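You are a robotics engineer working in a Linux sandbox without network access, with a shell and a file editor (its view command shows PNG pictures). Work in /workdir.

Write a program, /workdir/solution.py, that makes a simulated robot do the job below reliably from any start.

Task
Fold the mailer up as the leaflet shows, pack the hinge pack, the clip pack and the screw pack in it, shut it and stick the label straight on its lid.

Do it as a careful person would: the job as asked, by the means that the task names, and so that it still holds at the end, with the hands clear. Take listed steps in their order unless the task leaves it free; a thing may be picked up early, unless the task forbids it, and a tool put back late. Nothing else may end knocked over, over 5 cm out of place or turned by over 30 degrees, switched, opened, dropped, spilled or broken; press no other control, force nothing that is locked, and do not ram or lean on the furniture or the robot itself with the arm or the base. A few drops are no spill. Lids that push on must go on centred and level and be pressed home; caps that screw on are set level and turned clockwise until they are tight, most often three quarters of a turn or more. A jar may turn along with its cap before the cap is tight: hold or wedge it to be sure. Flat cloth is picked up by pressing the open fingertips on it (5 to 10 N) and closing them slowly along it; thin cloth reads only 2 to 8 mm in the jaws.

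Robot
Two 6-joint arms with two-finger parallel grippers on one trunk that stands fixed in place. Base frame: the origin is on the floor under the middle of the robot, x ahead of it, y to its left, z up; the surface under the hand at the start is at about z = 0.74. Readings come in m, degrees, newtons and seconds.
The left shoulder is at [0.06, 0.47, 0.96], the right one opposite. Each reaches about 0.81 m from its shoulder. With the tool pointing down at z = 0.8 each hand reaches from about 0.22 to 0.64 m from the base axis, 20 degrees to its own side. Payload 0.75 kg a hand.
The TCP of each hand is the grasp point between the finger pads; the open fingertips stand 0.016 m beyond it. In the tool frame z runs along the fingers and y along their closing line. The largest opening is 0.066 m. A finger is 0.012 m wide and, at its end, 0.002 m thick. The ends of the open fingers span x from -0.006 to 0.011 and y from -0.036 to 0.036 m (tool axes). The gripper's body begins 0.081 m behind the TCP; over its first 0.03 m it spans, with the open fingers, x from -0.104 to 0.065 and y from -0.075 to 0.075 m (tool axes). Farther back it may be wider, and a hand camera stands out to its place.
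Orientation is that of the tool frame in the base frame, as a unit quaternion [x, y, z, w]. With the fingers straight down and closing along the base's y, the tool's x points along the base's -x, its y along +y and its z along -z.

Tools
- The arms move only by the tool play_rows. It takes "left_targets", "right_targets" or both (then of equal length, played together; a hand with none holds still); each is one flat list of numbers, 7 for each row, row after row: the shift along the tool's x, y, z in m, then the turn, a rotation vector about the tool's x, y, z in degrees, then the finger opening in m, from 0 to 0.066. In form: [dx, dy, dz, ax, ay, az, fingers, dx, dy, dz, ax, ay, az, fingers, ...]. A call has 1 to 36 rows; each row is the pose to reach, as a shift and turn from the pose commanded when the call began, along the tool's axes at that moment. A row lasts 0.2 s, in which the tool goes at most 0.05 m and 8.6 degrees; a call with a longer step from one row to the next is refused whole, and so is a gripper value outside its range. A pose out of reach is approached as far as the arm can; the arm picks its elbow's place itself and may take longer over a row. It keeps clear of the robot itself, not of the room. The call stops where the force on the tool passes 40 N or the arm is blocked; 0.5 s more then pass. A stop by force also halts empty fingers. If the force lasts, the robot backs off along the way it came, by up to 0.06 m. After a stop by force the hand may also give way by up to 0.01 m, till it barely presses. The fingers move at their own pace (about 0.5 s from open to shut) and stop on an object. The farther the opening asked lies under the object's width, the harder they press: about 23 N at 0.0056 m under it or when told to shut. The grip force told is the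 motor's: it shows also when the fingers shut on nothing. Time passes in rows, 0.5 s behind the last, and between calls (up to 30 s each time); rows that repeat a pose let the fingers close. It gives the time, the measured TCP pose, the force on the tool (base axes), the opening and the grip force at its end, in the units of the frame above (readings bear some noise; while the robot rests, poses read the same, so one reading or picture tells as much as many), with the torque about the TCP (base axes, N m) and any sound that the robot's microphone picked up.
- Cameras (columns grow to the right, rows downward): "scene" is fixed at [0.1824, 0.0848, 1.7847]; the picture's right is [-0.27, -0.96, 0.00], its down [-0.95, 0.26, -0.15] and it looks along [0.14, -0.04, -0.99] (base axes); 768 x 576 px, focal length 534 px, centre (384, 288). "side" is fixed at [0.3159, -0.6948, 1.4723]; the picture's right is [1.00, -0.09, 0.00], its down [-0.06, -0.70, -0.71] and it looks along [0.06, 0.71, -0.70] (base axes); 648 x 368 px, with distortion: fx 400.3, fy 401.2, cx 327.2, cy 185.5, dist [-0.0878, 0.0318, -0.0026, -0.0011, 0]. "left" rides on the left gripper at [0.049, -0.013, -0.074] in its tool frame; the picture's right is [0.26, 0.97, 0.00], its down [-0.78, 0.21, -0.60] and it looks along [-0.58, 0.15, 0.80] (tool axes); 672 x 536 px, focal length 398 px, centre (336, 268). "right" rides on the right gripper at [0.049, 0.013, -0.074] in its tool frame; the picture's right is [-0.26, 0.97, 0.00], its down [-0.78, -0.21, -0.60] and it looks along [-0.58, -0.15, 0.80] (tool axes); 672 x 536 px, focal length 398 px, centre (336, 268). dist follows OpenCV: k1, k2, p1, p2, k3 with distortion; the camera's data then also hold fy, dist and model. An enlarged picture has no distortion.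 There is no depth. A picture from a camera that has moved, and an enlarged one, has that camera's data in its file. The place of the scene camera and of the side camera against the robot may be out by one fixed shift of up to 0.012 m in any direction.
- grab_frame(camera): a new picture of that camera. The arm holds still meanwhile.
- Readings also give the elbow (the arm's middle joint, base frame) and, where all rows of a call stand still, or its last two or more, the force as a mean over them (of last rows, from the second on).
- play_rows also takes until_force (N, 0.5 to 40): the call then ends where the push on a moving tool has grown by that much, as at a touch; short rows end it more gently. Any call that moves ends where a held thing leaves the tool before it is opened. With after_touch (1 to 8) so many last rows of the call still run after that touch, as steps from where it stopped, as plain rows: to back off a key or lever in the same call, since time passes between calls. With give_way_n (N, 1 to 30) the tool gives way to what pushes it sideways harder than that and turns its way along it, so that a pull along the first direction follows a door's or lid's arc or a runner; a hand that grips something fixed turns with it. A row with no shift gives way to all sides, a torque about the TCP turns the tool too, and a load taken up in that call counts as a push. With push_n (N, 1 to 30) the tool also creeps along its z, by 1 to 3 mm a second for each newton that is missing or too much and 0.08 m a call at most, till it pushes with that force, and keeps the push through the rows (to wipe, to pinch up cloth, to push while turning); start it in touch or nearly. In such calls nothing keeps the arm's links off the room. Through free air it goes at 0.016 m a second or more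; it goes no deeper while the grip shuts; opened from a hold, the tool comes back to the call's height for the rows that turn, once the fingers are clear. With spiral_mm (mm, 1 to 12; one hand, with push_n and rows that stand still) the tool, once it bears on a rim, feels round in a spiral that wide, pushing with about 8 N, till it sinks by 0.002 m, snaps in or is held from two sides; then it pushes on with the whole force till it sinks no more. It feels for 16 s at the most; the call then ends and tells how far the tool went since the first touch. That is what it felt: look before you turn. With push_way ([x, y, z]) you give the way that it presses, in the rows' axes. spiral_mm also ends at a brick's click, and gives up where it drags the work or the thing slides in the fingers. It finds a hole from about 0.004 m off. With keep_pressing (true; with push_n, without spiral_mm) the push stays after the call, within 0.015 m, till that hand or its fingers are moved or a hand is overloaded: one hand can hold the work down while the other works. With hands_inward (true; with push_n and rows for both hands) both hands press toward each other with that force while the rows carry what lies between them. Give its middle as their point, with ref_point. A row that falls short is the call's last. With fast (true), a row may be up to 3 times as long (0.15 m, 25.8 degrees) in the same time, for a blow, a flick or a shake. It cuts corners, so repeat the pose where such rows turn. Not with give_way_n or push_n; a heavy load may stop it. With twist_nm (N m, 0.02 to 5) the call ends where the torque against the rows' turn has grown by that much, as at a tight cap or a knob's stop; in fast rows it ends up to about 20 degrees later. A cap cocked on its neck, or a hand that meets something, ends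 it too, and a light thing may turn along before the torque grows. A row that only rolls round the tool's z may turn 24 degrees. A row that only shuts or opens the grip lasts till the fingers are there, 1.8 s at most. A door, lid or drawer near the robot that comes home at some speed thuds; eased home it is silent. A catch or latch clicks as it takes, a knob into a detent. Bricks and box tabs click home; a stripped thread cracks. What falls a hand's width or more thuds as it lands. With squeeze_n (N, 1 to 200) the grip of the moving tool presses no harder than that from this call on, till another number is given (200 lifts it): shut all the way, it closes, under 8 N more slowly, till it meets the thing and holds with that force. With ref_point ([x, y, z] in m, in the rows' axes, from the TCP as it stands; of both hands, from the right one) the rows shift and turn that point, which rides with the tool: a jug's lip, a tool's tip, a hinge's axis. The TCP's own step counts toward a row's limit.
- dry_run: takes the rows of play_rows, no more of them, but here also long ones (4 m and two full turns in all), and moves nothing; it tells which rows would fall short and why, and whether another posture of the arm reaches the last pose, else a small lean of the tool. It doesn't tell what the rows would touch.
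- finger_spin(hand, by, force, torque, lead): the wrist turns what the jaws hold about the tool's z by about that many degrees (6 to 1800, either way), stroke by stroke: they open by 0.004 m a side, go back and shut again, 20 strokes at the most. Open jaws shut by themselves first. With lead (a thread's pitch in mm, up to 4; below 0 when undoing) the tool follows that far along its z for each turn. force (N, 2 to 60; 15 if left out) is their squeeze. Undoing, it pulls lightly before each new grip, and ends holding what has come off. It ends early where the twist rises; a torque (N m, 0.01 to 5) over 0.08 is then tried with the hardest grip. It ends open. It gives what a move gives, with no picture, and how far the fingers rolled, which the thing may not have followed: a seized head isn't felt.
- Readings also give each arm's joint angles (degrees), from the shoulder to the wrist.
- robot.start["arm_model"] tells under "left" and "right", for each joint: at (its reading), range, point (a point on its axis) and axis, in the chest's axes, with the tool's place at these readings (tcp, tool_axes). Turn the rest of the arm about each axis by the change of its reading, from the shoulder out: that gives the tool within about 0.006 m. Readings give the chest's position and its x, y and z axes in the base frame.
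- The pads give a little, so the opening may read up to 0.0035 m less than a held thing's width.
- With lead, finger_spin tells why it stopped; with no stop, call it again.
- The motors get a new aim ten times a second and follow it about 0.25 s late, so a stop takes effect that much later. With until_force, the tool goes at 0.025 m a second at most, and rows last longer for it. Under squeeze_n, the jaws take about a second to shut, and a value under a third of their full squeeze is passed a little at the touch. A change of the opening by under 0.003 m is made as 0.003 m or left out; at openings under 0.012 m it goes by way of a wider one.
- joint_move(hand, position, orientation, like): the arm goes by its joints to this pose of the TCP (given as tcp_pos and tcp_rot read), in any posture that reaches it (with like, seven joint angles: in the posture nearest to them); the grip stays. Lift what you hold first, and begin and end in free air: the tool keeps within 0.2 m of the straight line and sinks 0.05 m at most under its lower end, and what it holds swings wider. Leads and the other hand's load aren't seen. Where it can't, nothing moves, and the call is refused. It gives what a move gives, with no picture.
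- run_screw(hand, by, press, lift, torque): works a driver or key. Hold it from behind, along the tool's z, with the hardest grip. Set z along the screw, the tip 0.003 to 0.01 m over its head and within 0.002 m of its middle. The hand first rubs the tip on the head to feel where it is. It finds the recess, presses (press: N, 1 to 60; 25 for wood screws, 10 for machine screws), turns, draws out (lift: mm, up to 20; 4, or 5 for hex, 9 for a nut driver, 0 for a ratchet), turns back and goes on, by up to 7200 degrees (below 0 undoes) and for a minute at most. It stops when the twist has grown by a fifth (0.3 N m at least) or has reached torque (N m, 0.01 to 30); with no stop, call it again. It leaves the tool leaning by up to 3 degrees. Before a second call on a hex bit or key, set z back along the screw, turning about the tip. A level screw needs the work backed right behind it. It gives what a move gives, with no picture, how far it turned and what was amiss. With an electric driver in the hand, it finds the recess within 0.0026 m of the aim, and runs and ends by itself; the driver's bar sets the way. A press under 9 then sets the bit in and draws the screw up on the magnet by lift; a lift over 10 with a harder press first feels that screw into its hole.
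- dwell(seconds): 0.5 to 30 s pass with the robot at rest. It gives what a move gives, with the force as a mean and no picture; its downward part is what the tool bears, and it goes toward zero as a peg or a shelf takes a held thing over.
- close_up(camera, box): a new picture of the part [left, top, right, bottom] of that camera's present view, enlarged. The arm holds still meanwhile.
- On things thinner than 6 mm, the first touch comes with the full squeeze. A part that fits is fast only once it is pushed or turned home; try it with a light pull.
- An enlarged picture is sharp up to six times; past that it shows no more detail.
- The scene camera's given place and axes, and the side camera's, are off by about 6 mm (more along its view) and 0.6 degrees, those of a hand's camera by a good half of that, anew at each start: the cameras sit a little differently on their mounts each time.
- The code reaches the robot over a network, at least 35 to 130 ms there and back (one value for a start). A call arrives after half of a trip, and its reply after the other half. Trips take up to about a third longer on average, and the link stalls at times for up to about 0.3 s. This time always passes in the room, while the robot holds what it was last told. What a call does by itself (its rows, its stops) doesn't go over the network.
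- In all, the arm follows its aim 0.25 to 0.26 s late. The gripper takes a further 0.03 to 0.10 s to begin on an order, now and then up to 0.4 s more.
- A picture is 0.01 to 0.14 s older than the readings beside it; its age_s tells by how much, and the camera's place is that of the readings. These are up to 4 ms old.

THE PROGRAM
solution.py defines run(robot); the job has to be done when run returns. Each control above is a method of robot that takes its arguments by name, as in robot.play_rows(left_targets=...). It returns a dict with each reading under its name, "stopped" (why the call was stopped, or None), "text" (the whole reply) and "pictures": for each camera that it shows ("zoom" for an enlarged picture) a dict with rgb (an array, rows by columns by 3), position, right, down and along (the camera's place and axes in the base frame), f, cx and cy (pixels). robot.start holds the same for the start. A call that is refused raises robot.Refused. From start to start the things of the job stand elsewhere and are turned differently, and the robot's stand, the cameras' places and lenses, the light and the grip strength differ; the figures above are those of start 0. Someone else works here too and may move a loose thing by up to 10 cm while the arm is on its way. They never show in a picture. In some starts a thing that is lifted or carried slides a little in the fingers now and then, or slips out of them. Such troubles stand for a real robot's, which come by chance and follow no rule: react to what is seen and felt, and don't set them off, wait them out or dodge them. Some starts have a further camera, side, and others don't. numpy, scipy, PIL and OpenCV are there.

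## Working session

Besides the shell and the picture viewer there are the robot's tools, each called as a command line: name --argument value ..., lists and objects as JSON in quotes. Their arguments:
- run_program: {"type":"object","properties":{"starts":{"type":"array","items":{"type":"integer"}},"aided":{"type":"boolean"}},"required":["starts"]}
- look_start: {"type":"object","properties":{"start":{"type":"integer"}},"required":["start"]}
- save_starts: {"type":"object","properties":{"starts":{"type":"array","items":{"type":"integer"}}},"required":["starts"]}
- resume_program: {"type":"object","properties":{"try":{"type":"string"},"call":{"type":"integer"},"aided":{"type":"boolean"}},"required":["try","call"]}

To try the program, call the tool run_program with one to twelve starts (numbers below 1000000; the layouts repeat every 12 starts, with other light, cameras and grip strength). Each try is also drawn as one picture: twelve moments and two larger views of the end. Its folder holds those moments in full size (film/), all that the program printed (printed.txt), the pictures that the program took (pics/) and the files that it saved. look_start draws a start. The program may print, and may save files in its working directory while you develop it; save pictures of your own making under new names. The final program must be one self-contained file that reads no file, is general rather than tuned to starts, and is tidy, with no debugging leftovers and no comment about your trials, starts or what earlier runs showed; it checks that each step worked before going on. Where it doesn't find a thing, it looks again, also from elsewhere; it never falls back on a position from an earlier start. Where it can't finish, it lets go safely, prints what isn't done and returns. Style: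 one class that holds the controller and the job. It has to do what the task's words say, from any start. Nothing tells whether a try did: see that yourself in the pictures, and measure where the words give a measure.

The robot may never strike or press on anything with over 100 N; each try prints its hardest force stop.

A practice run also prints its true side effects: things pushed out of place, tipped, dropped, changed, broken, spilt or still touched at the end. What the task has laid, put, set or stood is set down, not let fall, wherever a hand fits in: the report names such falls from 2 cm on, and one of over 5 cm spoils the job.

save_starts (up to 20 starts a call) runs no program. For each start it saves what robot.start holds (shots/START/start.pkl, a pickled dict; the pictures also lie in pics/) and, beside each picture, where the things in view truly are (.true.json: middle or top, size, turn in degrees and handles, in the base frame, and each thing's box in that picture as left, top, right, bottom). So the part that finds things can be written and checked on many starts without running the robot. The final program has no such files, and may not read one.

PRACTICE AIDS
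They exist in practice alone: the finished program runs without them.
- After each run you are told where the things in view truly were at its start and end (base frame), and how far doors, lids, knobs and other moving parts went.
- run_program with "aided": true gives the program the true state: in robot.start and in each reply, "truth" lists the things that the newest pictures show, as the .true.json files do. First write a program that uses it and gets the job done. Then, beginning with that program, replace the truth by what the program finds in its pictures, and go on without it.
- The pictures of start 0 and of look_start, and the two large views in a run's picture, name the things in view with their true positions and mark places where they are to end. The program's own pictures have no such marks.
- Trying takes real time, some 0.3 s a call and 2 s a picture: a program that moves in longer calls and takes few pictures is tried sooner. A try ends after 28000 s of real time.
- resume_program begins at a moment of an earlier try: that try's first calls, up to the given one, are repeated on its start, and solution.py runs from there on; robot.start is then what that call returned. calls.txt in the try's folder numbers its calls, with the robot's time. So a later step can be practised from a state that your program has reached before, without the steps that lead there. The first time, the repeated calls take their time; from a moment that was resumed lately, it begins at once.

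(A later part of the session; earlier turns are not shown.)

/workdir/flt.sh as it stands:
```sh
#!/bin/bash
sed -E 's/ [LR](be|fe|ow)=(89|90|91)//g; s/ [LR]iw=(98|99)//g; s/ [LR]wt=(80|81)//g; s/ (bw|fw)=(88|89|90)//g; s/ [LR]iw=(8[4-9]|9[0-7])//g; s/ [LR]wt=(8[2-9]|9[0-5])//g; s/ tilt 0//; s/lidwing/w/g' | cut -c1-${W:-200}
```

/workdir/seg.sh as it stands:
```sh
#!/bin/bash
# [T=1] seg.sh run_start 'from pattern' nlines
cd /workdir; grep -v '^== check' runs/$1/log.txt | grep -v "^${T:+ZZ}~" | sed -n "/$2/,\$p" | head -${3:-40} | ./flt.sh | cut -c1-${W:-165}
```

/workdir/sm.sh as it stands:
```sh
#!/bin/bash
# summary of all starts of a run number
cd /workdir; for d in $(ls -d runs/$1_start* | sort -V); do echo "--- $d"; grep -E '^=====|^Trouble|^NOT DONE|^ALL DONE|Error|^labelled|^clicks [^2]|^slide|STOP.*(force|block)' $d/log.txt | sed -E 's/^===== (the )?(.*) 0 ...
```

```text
truly, at the start (base frame, m): mailer middle [0.362, 0.045, 0.741], turned -106.0 degrees; hinge pack middle [0.403, 0.446, 0.748], turned 23.0 degrees; mailer inside top [0.365, 0.044, 0.743], turned -106.0 degrees; clip pack middle [0.505, 0.281, 0.748], turned -174.0 degrees; screw pack middle [0.555, 0.214, 0.748], turned 92.0 degrees; label middle [0.396, -0.329, 0.815], turned -90.0 degrees; mailer right outer wall middle [0.328, -0.076, 0.741], turned to -0.0 degrees (shut 90.0, open 0.0); mailer right wall top middle [0.32, -0.106, 0.741], turned to 0.0 degrees (shut 90.0, open 0.0); mailer right inner wall middle [0.311, -0.135, 0.741], turned to 0.0 degrees (shut 90.0, open 0.0); mailer right back ear middle [0.407, -0.09, 0.741], turned to 0.0 degrees (shut 90.0, open 0.0); mailer right front ear middle [0.253, -0.047, 0.741], turned to -0.0 degrees (shut 90.0, open 0.0); mailer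 back wall middle [0.44, 0.024, 0.741], turned to -0.0 degrees (shut 90.0, open 0.0); mailer right lid wing middle [0.489, -0.101, 0.741], turned to 0.0 degrees (shut 90.0, open 0.0); mailer left front ear middle [0.316, 0.181, 0.741], turned to -0.0 degrees (shut 90.0, open 0.0); mailer front wall middle [0.283, 0.067, 0.741], turned to 0.0 degrees (shut 90.0, open 0.0); mailer left wall top middle [0.404, 0.197, 0.741], turned to 0.0 degrees (shut 90.0, open 0.0)
truly, at the end (base frame, m): mailer middle [0.378, 0.044, 0.741], turned -85.0 degrees; hinge pack middle [0.387, -0.002, 0.751], turned -173.0 degrees; mailer inside top [0.382, 0.045, 0.743], turned -85.0 degrees; clip pack middle [0.377, 0.098, 0.751], turned -176.0 degrees; screw pack middle [0.386, 0.049, 0.751], turned 5.0 degrees; label middle [0.379, 0.024, 0.796], turned -84.0 degrees; label feeder middle [0.436, -0.329, 0.777], turned -90.0 degrees; mailer left wall top middle [0.37, 0.139, 0.797], turned to 80.8 degrees (shut 90.0, open 0.0); mailer left front ear middle [0.339, 0.136, 0.768], turned to 89.5 degrees (shut 90.0, open 0.0); mailer left outer wall middle [0.369, 0.142, 0.769], turned to 89.6 degrees (shut 90.0, open 0.0); mailer left inner wall middle [0.37, 0.135, 0.771], turned to 98.4 degrees (shut 90.0, open 0.0); mailer left lid wing middle [0.371, 0.129, 0.774], turned to 94.7 degrees (shut 90.0, open 0.0); mailer left back ear middle [0.399, 0.142, 0.767], turned to 89.5 degrees (shut 90.0, open 0.0); mailer right wall top middle [0.387, -0.051, 0.796], turned to 94.2 degrees (shut 90.0, open 0.0); mailer right front ear middle [0.356, -0.053, 0.768], turned to 89.5 degrees (shut 90.0, open 0.0); mailer right outer wall middle [0.387, -0.054, 0.769], turned to 89.5 degrees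 (shut 90.0, open 0.0)
truly, parts that move: mailer right outer wall turns from 90 (shut) to 0 (open) degrees: -0 at the start, -0 to 90.5 on the way, 89.5 at the end; mailer right wall top turns from 90 (shut) to 0 (open) degrees: 0 at the start, -1.2 to 99 on the way, 94.2 at the end; mailer right inner wall turns from 90 (shut) to 0 (open) degrees: 0 at the start, 0 to 109.5 on the way, 85.1 at the end; mailer right back ear turns from 90 (shut) to 0 (open) degrees: 0 at the start, -13.5 to 156.7 on the way, 89.5 at the end; mailer right front ear turns from 90 (shut) to 0 (open) degrees: -0 at the start, -39.6 to 154.9 on the way, 89.5 at the end; mailer back wall turns from 90 (shut) to 0 (open) degrees: -0 at the start, -0 to 148.7 on the way, 91.1 at the end; mailer right lid wing turns from 90 (shut) to 0 (open) degrees: 0 at the start, -0.8 to 172 on the way, 99.4 at the end; mailer left front ear turns from 90 (shut) to 0 (open) degrees: -0 at the start, -39.6 to 152.6 on the way, 89.5 at the end

start 93: the program ran to its end; ended at 1341 s after 739 calls; force stops 0; side effects: none; picture: runs/116_start93/film.png
truly, at the start (base frame, m): mailer middle [0.315, -0.093, 0.741], turned -113.0 degrees; hinge pack middle [0.574, 0.249, 0.748], turned 100.0 degrees; mailer inside top [0.319, -0.094, 0.743], turned -113.0 degrees; clip pack middle [0.352, 0.274, 0.748], turned 154.0 degrees; screw pack middle [0.238, 0.281, 0.748], turned -44.0 degrees; label middle [0.536, -0.411, 0.815], turned -113.0 degrees; mailer back wall middle [0.39, -0.125, 0.741], turned to -0.0 degrees (shut 90.0, open 0.0); mailer front wall middle [0.241, -0.061, 0.741], turned to 0.0 degrees (shut 90.0, open 0.0); mailer right outer wall middle [0.266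, -0.208, 0.741], turned to -0.0 degrees (shut 90.0, open 0.0); mailer left outer wall middle [0.365, 0.023, 0.741], turned to -0.0 degrees (shut 90.0, open 0.0); mailer right back ear middle [0.342, -0.233, 0.741], turned to 0.0 degrees (shut 90.0, open 0.0); mailer left back ear middle [0.436, -0.015, 0.741], turned to 0.0 degrees (shut 90.0, open 0.0); mailer lid middle [0.464, -0.156, 0.741], turned to -0.0 degrees (shut 90.0, open 0.0); mailer right front ear middle [0.195, -0.17, 0.741], turned to -0.0 degrees (shut 90.0, open 0.0); mailer left front ear middle [0.288, 0.048, 0.741], turned to -0.0 degrees (shut 90.0, open 0.0); mailer right wall top middle [0.254, -0.237, 0.741], turned to 0.0 degrees (shut 90.0, open 0.0)
truly, at the end (base frame, m): mailer middle [0.393, 0.037, 0.741], turned -88.0 degrees; hinge pack middle [0.401, -0.011, 0.751], turned 2.0 degrees; mailer inside top [0.397, 0.037, 0.743], turned -88.0 degrees; clip pack middle [0.397, 0.088, 0.751], turned 1.0 degrees; screw pack middle [0.396, 0.038, 0.751], turned -178.0 degrees; label middle [0.394, 0.015, 0.796], turned -88.0 degrees; mailer left wall top middle [0.389, 0.132, 0.797], turned to 81.3 degrees (shut 90.0, open 0.0); label feeder middle [0.573, -0.427, 0.777], turned -113.0 degrees; mailer left front ear middle [0.359, 0.131, 0.768], turned to 89.5 degrees (shut 90.0, open 0.0); mailer left outer wall middle [0.389, 0.135, 0.769], turned to 89.6 degrees (shut 90.0, open 0.0); mailer left inner wall middle [0.389, 0.128, 0.771], turned to 97.8 degrees (shut 90.0, open 0.0); mailer left lid wing middle [0.39, 0.122, 0.774], turned to 96.0 degrees (shut 90.0, open 0.0); mailer left back ear middle [0.419, 0.133, 0.767], turned to 89.5 degrees (shut 90.0, open 0.0); mailer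 right wall top middle [0.397, -0.058, 0.796], turned to 93.7 degrees (shut 90.0, open 0.0); mailer right front ear middle [0.366, -0.06, 0.768], turned to 89.5 degrees (shut 90.0, open 0.0); mailer right outer wall middle [0.397, -0.062, 0.769], turned to 89.5 degrees (shut 90.0, open 0.0)
truly, parts that move: mailer back wall turns from 90 (shut) to 0 (open) degrees: -0 at the start, -0 to 146.5 on the way, 91.1 at the end; mailer front wall turns from 90 (shut) to 0 (open) degrees: 0 at the start, 0 to 149.8 on the way, 89.4 at the end; mailer right outer wall turns from 90 (shut) to 0 (open) degrees: -0 at the start, -0 to 90.5 on the way, 89.5 at the end; mailer left outer wall turns from 90 (shut) to 0 (open) degrees: -0 at the start, -0 to 90.7 on the way, 89.6 at the end; mailer right back ear turns from 90 (shut) to 0 (open) degrees: 0 at the start, -10.6 to 156.4 on the way, 89.5 at the end; mailer left back ear turns from 90 (shut) to 0 (open) degrees: 0 at the start, -24.4 to 142.3 on the way, 89.5 at the end; mailer lid turns from 90 (shut) to 0 (open) degrees: -0 at the start, -4.5 to 91.5 on the way, 91.4 at the end; mailer right front ear turns from 90 (shut) to 0 (open) degrees: -0 at the start, -40.6 to 150 on the way, 89.5 at the end

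start 94: the program ran to its end; ended at 1396 s after 803 calls; force stops 0; side effects: none; picture: runs/116_start94/film.png
truly, at the start (base frame, m): mailer middle [0.409, -0.11, 0.741], turned 58.0 degrees; hinge pack middle [0.45, 0.251, 0.748], turned -151.0 degrees; mailer inside top [0.406, -0.108, 0.743], turned 58.0 degrees; clip pack middle [0.342, 0.339, 0.748], turned -58.0 degrees; screw pack middle [0.627, 0.353, 0.748], turned -71.0 degrees; label middle [0.432, -0.352, 0.815], turned -99.0 degrees; mailer back wall middle [0.339, -0.067, 0.741], turned to -0.0 degrees (shut 90.0, open 0.0); mailer lid middle [0.272, -0.025, 0.741], turned to -0.0 degrees (shut 90.0, open 0.0); mailer left back ear middle [0.278, -0.169, 0.741], turned to 0.0 degrees (shut 90.0, open 0.0); mailer left outer wall middle [0.343, -0.217, 0.741], turned to -0.0 degrees (shut 90.0, open 0.0); mailer left lid wing middle [0.215, -0.116, 0.741], turned to 0.0 degrees (shut 90.0, open 0.0); mailer right back ear middle [0.403, 0.033, 0.741], turned to 0.0 degrees (shut 90.0, open 0.0); mailer right lid wing middle [0.327, 0.066, 0.741], turned to 0.0 degrees (shut 90.0, open 0.0); mailer front wall middle [0.478, -0.153, 0.741], turned to 0.0 degrees (shut 90.0, open 0.0); mailer left wall top middle [0.326, -0.243, 0.741], turned to 0.0 degrees (shut 90.0, open 0.0); mailer right outer wall middle [0.475, -0.003, 0.741], turned to -0.0 degrees (shut 90.0, open 0.0)
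truly, at the end (base frame, m): mailer middle [0.39, 0.044, 0.741], turned -86.0 degrees; hinge pack middle [0.398, -0.005, 0.751], turned -176.0 degrees; clip pack middle [0.394, 0.094, 0.751], turned -177.0 degrees; screw pack middle [0.397, 0.046, 0.751], turned 4.0 degrees; label middle [0.392, 0.025, 0.796], turned -86.0 degrees; label feeder middle [0.472, -0.358, 0.777], turned -99.0 degrees; mailer left wall top middle [0.384, 0.139, 0.796], turned to 94.6 degrees (shut 90.0, open 0.0); mailer left front ear middle [0.354, 0.137, 0.768], turned to 89.5 degrees (shut 90.0, open 0.0); mailer left outer wall middle [0.384, 0.143, 0.769], turned to 89.5 degrees (shut 90.0, open 0.0); mailer left inner wall middle [0.385, 0.135, 0.769], turned to 84.6 degrees (shut 90.0, open 0.0); mailer left lid wing middle [0.386, 0.129, 0.774], turned to 95.4 degrees (shut 90.0, open 0.0); mailer left back ear middle [0.414, 0.141, 0.767], turned to 89.5 degrees (shut 90.0, open 0.0); mailer right wall top middle [0.396, -0.051, 0.796], turned to 94.1 degrees (shut 90.0, open 0.0); mailer right front ear middle [0.365, -0.053, 0.768], turned to 89.5 degrees (shut 90.0, open 0.0); mailer lid middle [0.391, 0.044, 0.794], turned to 91.5 degrees (shut 90.0, open 0.0); mailer right outer wall middle [0.396, -0.054, 0.769], turned to 89.5 degrees (shut 90.0, open 0.0)
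truly, parts that move: mailer back wall turns from 90 (shut) to 0 (open) degrees: -0 at the start, -0.1 to 146.1 on the way, 91 at the end; mailer lid turns from 90 (shut) to 0 (open) degrees: -0 at the start, -4.6 to 91.5 on the way, 91.5 at the end; mailer left back ear turns from 90 (shut) to 0 (open) degrees: 0 at the start, -23.1 to 141 on the way, 89.5 at the end; mailer left outer wall turns from 90 (shut) to 0 (open) degrees: -0 at the start, -0 to 90.9 on the way, 89.5 at the end; mailer left lid wing turns from 90 (shut) to 0 (open) degrees: 0 at the start, -0.7 to 161.2 on the way, 95.4 at the end; mailer right back ear turns from 90 (shut) to 0 (open) degrees: 0 at the start, -9.7 to 152.7 on the way, 89.5 at the end; mailer right lid wing turns from 90 (shut) to 0 (open) degrees: 0 at the start, 0 to 169.7 on the way, 101 at the end; mailer front wall turns from 90 (shut) to 0 (open) degrees: 0 at the start, 0 to 150.4 on the way, 89.4 at the end
```

```bash
cd /workdir; ./sm.sh 116; grep -H '^Trouble\|^STOP' runs/116_start*/log.txt | cut -c10-150; W=110 ./seg.sh 116_start84 '===== the back wall 0' 50 | grep -v more
```

```text
--- runs/116_start83
slide clip pack [314.31 278.09 756.65] [320.   330.   756.65] slide hinge pack [409.49 231.71 756.65] [440.   330.   756.65] walls; left end; right end; STOP 492 stopped in row 6 (left hand): the force on the tool passed its limit at 40 N (the readings are from after the stop); the commanded pose is no Trouble with the right inner wall: stopped in row 6 (left hand): the force on the tool passed its limit at 40 N (the readings are from after the stop) **right inner wall 1@500; hinge pack; clip pack; screw pack; tuck flap; left wing; right wing; **right wing 1@648; shutting the lid; label; labelled (array([23.27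, -2.11, 56.63]), np.float64(-0.8041518970973698)) 1.0 pressing the label down; ALL DONE 
--- runs/116_start84
slide screw pack [397.21 308.66 756.36] [400.   330.   756.36] walls; **back wall 1@257; **back wall 2@296; **back wall 3@330; NOT DONE the back wall 4 tries did not do it 
--- runs/116_start85
slide screw pack [445.96 280.87 756.72] [480.   290.   756.72] walls; **back wall 1@282; left ears; left side wall; **left side wall 1@371; left inner wall; clicks 0 **left inner wall 1@446; STOP 462 stopped in row 9 (left hand): the force on the tool passed its limit at 40 N (the readings are from after the stop); the commanded pose is no Trouble with the left inner wall: stopped in row 9 (left hand): the force on the tool passed its limit at 40 N (the readings are from after the stop); **left inner wall 2@468; STOP 486 stopped in row 7 (left hand): the force on the tool passed its limit at 41 N (the readings are from after the stop); the commanded pose is no Trouble with the left inner wall: stopped in row 7 (left hand): the force on the tool passed its limit at 41 N (the readings are from after the stop); **left inner wall 3@492; STOP 510 stopped in row 7 (left hand): the force on the tool passed its limit at 40 N (the readings are from after the stop); the commanded pose is no Trouble with the left inner wall: stopped in row 7 (left hand): the force on the tool passed its limit at 40 N (the readings are from after the stop); NOT DONE the left inner wall 4 tries did not do it 
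--- runs/116_start86
slide screw pack [388.87 271.69 756.53] [380.   350.   756.53] walls; left end; right end; hinge pack; clip pack; screw pack; tuck flap; left wing; right wing; shutting the lid; label; labelled (array([20.66,  1.25, 56.96]), np.float64(-0.4065007978821882)) 1.0 pressing the label down; ALL DONE 
--- runs/116_start87
walls; left end; right end; hinge pack; clip pack; screw pack; tuck flap; left wing; right wing; shutting the lid; label; labelled (array([20.21, -0.6 , 56.32]), np.float64(-0.506519012350509)) 1.0 pressing the label down; ALL DONE 
--- runs/116_start88
slide hinge pack [327.16 291.96 756.67] [300.   310.   756.67] slide clip pack [465.77 250.48 756.67] [420.   350.   756.67] walls; left end; right end; hinge pack; clip pack; screw pack; tuck flap; left wing; right wing; shutting the lid; label; labelled (array([20.84,  0.65, 56.67]), np.float64(0.0367993144192269)) 1.0 pressing the label down; ALL DONE 
--- runs/116_start89
slide clip pack [485.27 265.02 756.63] [380.   350.   756.63] walls; left end; right end; hinge pack; clip pack; screw pack; tuck flap; left wing; right wing; shutting the lid; label; labelled (array([21.82,  2.34, 56.51]), np.float64(-0.9184999956649165)) 1.0 pressing the label down; ALL DONE 
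--- runs/116_start90
slide hinge pack [342.32 303.96 756.59] [340.   330.   756.59] walls; left end; right end; hinge pack; clip pack; screw pack; tuck flap; left wing; right wing; shutting the lid; label; labelled (array([19.68, -0.55, 56.26]), np.float64(0.5150007724187162)) 1.0 pressing the label down; ALL DONE 
--- runs/116_start91
slide clip pack [437.18 271.66 756.68] [420.   350.   756.68] walls; left end; right end; hinge pack; clip pack; screw pack; STOP 512 stopped in row 1 (left hand): the force on the tool passed its limit at 40 N (the readings are from after the stop); the commanded pose is no Trouble with the screw pack: stopped in row 1 (left hand): the force on the tool passed its limit at 40 N (the readings are from after the stop); the  **screw pack 1@519; tuck flap; left wing; right wing; shutting the lid; label; labelled (array([20.86,  0.51, 56.88]), np.float64(0.0016365235735804617)) 1.0 pressing the label down; ALL DONE 
--- runs/116_start92
slide screw pack [562.46 205.69 756.57] [300.   290.   756.57] walls; **back wall 1@278; left end; right end; hinge pack; clip pack; screw pack; tuck flap; left wing; right wing; shutting the lid; label; labelled (array([19.2 , -0.22, 56.68]), np.float64(0.5963195714890048)) 1.0 pressing the label down; ALL DONE 
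--- runs/116_start93
slide clip pack [347.01 276.74 756.68] [340.   350.   756.68] slide hinge pack [567.61 253.13 756.68] [540.   290.   756.68] walls; left end; right end; hinge pack; Trouble with the hinge pack: the hinge pack is not in the fingers **hinge pack 1@511; clip pack; screw pack; tuck flap; left wing; right wing; shutting the lid; label; labelled (array([22.01,  0.12, 56.91]), np.float64(-0.05959033255976465)) 1.0 pressing the label down; ALL DONE 
--- runs/116_start94
slide hinge pack [445.81 249.3  756.67] [500.   290.   756.67] walls; left end; right end; hinge pack; clip pack; screw pack; tuck flap; left wing; right wing; shutting the lid; label; labelled (array([19.18,  1.43, 56.6 ]), np.float64(0.2335932056483898)) 1.0 pressing the label down; ALL DONE 
start83/log.txt:STOP 492 stopped in row 6 (left hand): the force on the tool passed its limit at 40 N (the readings are from after the stop);
start83/log.txt:Trouble with the right inner wall: stopped in row 6 (left hand): the force on the tool passed its limit at 40 N (the readings
start85/log.txt:STOP 423 stopped in row 11 (left hand): the held thing left the tool; the commanded pose is now the measured one
start85/log.txt:STOP 424 stopped in row 3 (left hand): the held thing left the tool; the commanded pose is now the measured one
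start85/log.txt:STOP 462 stopped in row 9 (left hand): the force on the tool passed its limit at 40 N (the readings are from after the stop);
start85/log.txt:Trouble with the left inner wall: stopped in row 9 (left hand): the force on the tool passed its limit at 40 N (the readings 
start85/log.txt:STOP 486 stopped in row 7 (left hand): the force on the tool passed its limit at 41 N (the readings are from after the stop);
start85/log.txt:Trouble with the left inner wall: stopped in row 7 (left hand): the force on the tool passed its limit at 41 N (the readings 
start85/log.txt:STOP 510 stopped in row 7 (left hand): the force on the tool passed its limit at 40 N (the readings are from after the stop);
start85/log.txt:Trouble with the left inner wall: stopped in row 7 (left hand): the force on the tool passed its limit at 40 N (the readings 
start87/log.txt:STOP 347 stopped in row 2 (left hand): the held thing left the tool; the commanded pose is now the measured one
start88/log.txt:STOP 437 stopped in row 2 (left hand): the held thing left the tool; the commanded pose is now the measured one
start88/log.txt:STOP 540 stopped in row 2 (right hand): the held thing left the tool; the commanded pose is now the measured one
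start89/log.txt:STOP 409 stopped in row 2 (left hand): the held thing left the tool; the commanded pose is now the measured one
start89/log.txt:STOP 509 stopped in row 2 (right hand): the held thing left the tool; the commanded pose is now the measured one
start90/log.txt:STOP 391 stopped in row 2 (left hand): the held thing left the tool; the commanded pose is now the measured one
start90/log.txt:STOP 497 stopped in row 9 (right hand): the held thing left the tool; the commanded pose is now the measured one
start90/log.txt:STOP 502 stopped in row 2 (right hand): the held thing left the tool; the commanded pose is now the measured one
start91/log.txt:STOP 433 stopped in row 7 (right hand): the held thing left the tool; the commanded pose is now the measured one
start91/log.txt:STOP 512 stopped in row 1 (left hand): the force on the tool passed its limit at 40 N (the readings are from after the stop);
start91/log.txt:Trouble with the screw pack: stopped in row 1 (left hand): the force on the tool passed its limit at 40 N (the readings are f
start92/log.txt:STOP 537 stopped in row 6 (right hand): the held thing left the tool; the commanded pose is now the measured one
start93/log.txt:STOP 387 stopped in row 2 (left hand): the held thing left the tool; the commanded pose is now the measured one
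start93/log.txt:STOP 503 stopped in row 5 (left hand): the held thing left the tool; the commanded pose is now the measured one
start93/log.txt:Trouble with the hinge pack: the hinge pack is not in the fingers
start94/log.txt:STOP 423 stopped in row 9 (left hand): the held thing left the tool; the commanded pose is now the measured one
start94/log.txt:STOP 428 stopped in row 2 (left hand): the held thing left the tool; the commanded pose is now the measured one
start94/log.txt:STOP 546 stopped in row 13 (right hand): the held thing left the tool; the commanded pose is now the measured one
===== the back wall 0 233 314.3
held t=343.1 l p=[-83.4 -32.7 101.9] err=[-3.4 -2.5 -0.1] rot=[ 0.6  0.5 -0.8] op=0.0
held t=367.6 l p=[-73.2  -4.1  36.5] err=[-3.2 -0.1 -0.6] rot=[ 0.7  0.6 -0.7] op=0.0
     fit 0.23 [367.6  -9.1] -76.1 front=88 back=79
     fit 0.849 [337.6 -16.9] -73.6 front=91 back=69
===== the back wall 1 257 376.9
     fit 0.847 [384.8 -16.4] -85.6 front=90 back=65
held t=431.8 l p=[-82.1 -31.8 102.1] err=[-2.1 -1.7  0.1] rot=[ 0.   0.7 -0.4] op=0.0
held t=454.6 l p=[-71.9  -6.1  35.8] err=[-1.9 -0.8  0.8] rot=[ 0.9  0.3 -0.5] op=0.0
     fit 0.861 [359.9 -14.2] -78.9 front=90 back=80
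===== the back wall 2 296 463.9
     fit 0.862 [385.2 -15. ] -86.9 front=90 back=77
held t=513.4 l p=[-72.7  -8.8  29.1] err=[-2.7 -2.5 -3.9] rot=[-0.1  0.4 -0.1] op=0.0
     fit 0.174 [362.7 -15.4] -78.8 front=70 back=87
     fit 0.562 [338.  -14.1] -74.0 front=88 back=81
     fit 0.882 [337.1 -14.5] -73.8 front=89 back=81
===== the back wall 3 330 522.7
     fit 0.866 [383.9 -16.6] -86.4 front=90 back=75
held t=580.7 l p=[-71.1  -9.5  33.7] err=[-1.1 -3.1  0.7] rot=[ 1.5  0.6 -1.8] op=0.0
     fit 0.888 [363.4 -15.1] -80.9 front=90 back=84
NOT DONE the back wall 4 tries did not do it
```

```bash
cd /workdir && wc -l src/*.py && ./sm.sh 116 | head -60
```

```text
   354 src/a_head.py
   272 src/b_ctl.py
   220 src/c_cal.py
   171 src/c_see.py
   135 src/d_place.py
   139 src/dev.py
   237 src/e_fold.py
   196 src/f_pack.py
   111 src/g_shut.py
   137 src/h_label.py
    67 src/i_job.py
    16 src/z_run.py
  2055 total
--- runs/116_start83
slide clip pack [314.31 278.09 756.65] [320.   330.   756.65] slide hinge pack [409.49 231.71 756.65] [440.   330.   756.65] walls; left end; right end; STOP 492 stopped in row 6 (left hand): the force on the tool passed its limit at 40 N (the readings are from after the stop); the commanded pose is no Trouble with the right inner wall: stopped in row 6 (left hand): the force on the tool passed its limit at 40 N (the readings are from after the stop) **right inner wall 1@500; hinge pack; clip pack; screw pack; tuck flap; left wing; right wing; **right wing 1@648; shutting the lid; label; labelled (array([23.27, -2.11, 56.63]), np.float64(-0.8041518970973698)) 1.0 pressing the label down; ALL DONE 
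--- runs/116_start84
slide screw pack [397.21 308.66 756.36] [400.   330.   756.36] walls; **back wall 1@257; **back wall 2@296; **back wall 3@330; NOT DONE the back wall 4 tries did not do it 
--- runs/116_start85
slide screw pack [445.96 280.87 756.72] [480.   290.   756.72] walls; **back wall 1@282; left ears; left side wall; **left side wall 1@371; left inner wall; clicks 0 **left inner wall 1@446; STOP 462 stopped in row 9 (left hand): the force on the tool passed its limit at 40 N (the readings are from after the stop); the commanded pose is no Trouble with the left inner wall: stopped in row 9 (left hand): the force on the tool passed its limit at 40 N (the readings are from after the stop); **left inner wall 2@468; STOP 486 stopped in row 7 (left hand): the force on the tool passed its limit at 41 N (the readings are from after the stop); the commanded pose is no Trouble with the left inner wall: stopped in row 7 (left hand): the force on the tool passed its limit at 41 N (the readings are from after the stop); **left inner wall 3@492; STOP 510 stopped in row 7 (left hand): the force on the tool passed its limit at 40 N (the readings are from after the stop); the commanded pose is no Trouble with the left inner wall: stopped in row 7 (left hand): the force on the tool passed its limit at 40 N (the readings are from after the stop); NOT DONE the left inner wall 4 tries did not do it 
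--- runs/116_start86
slide screw pack [388.87 271.69 756.53] [380.   350.   756.53] walls; left end; right end; hinge pack; clip pack; screw pack; tuck flap; left wing; right wing; shutting the lid; label; labelled (array([20.66,  1.25, 56.96]), np.float64(-0.4065007978821882)) 1.0 pressing the label down; ALL DONE 
--- runs/116_start87
walls; left end; right end; hinge pack; clip pack; screw pack; tuck flap; left wing; right wing; shutting the lid; label; labelled (array([20.21, -0.6 , 56.32]), np.float64(-0.506519012350509)) 1.0 pressing the label down; ALL DONE 
--- runs/116_start88
slide hinge pack [327.16 291.96 756.67] [300.   310.   756.67] slide clip pack [465.77 250.48 756.67] [420.   350.   756.67] walls; left end; right end; hinge pack; clip pack; screw pack; tuck flap; left wing; right wing; shutting the lid; label; labelled (array([20.84,  0.65, 56.67]), np.float64(0.0367993144192269)) 1.0 pressing the label down; ALL DONE 
--- runs/116_start89
slide clip pack [485.27 265.02 756.63] [380.   350.   756.63] walls; left end; right end; hinge pack; clip pack; screw pack; tuck flap; left wing; right wing; shutting the lid; label; labelled (array([21.82,  2.34, 56.51]), np.float64(-0.9184999956649165)) 1.0 pressing the label down; ALL DONE 
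--- runs/116_start90
slide hinge pack [342.32 303.96 756.59] [340.   330.   756.59] walls; left end; right end; hinge pack; clip pack; screw pack; tuck flap; left wing; right wing; shutting the lid; label; labelled (array([19.68, -0.55, 56.26]), np.float64(0.5150007724187162)) 1.0 pressing the label down; ALL DONE 
--- runs/116_start91
slide clip pack [437.18 271.66 756.68] [420.   350.   756.68] walls; left end; right end; hinge pack; clip pack; screw pack; STOP 512 stopped in row 1 (left hand): the force on the tool passed its limit at 40 N (the readings are from after the stop); the commanded pose is no Trouble with the screw pack: stopped in row 1 (left hand): the force on the tool passed its limit at 40 N (the readings are from after the stop); the  **screw pack 1@519; tuck flap; left wing; right wing; shutting the lid; label; labelled (array([20.86,  0.51, 56.88]), np.float64(0.0016365235735804617)) 1.0 pressing the label down; ALL DONE 
--- runs/116_start92
slide screw pack [562.46 205.69 756.57] [300.   290.   756.57] walls; **back wall 1@278; left end; right end; hinge pack; clip pack; screw pack; tuck flap; left wing; right wing; shutting the lid; label; labelled (array([19.2 , -0.22, 56.68]), np.float64(0.5963195714890048)) 1.0 pressing the label down; ALL DONE 
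--- runs/116_start93
slide clip pack [347.01 276.74 756.68] [340.   350.   756.68] slide hinge pack [567.61 253.13 756.68] [540.   290.   756.68] walls; left end; right end; hinge pack; Trouble with the hinge pack: the hinge pack is not in the fingers **hinge pack 1@511; clip pack; screw pack; tuck flap; left wing; right wing; shutting the lid; label; labelled (array([22.01,  0.12, 56.91]), np.float64(-0.05959033255976465)) 1.0 pressing the label down; ALL DONE 
--- runs/116_start94
slide hinge pack [445.81 249.3  756.67] [500.   290.   756.67] walls; left end; right end; hinge pack; clip pack; screw pack; tuck flap; left wing; right wing; shutting the lid; label; labelled (array([19.18,  1.43, 56.6 ]), np.float64(0.2335932056483898)) 1.0 pressing the label down; ALL DONE 
```

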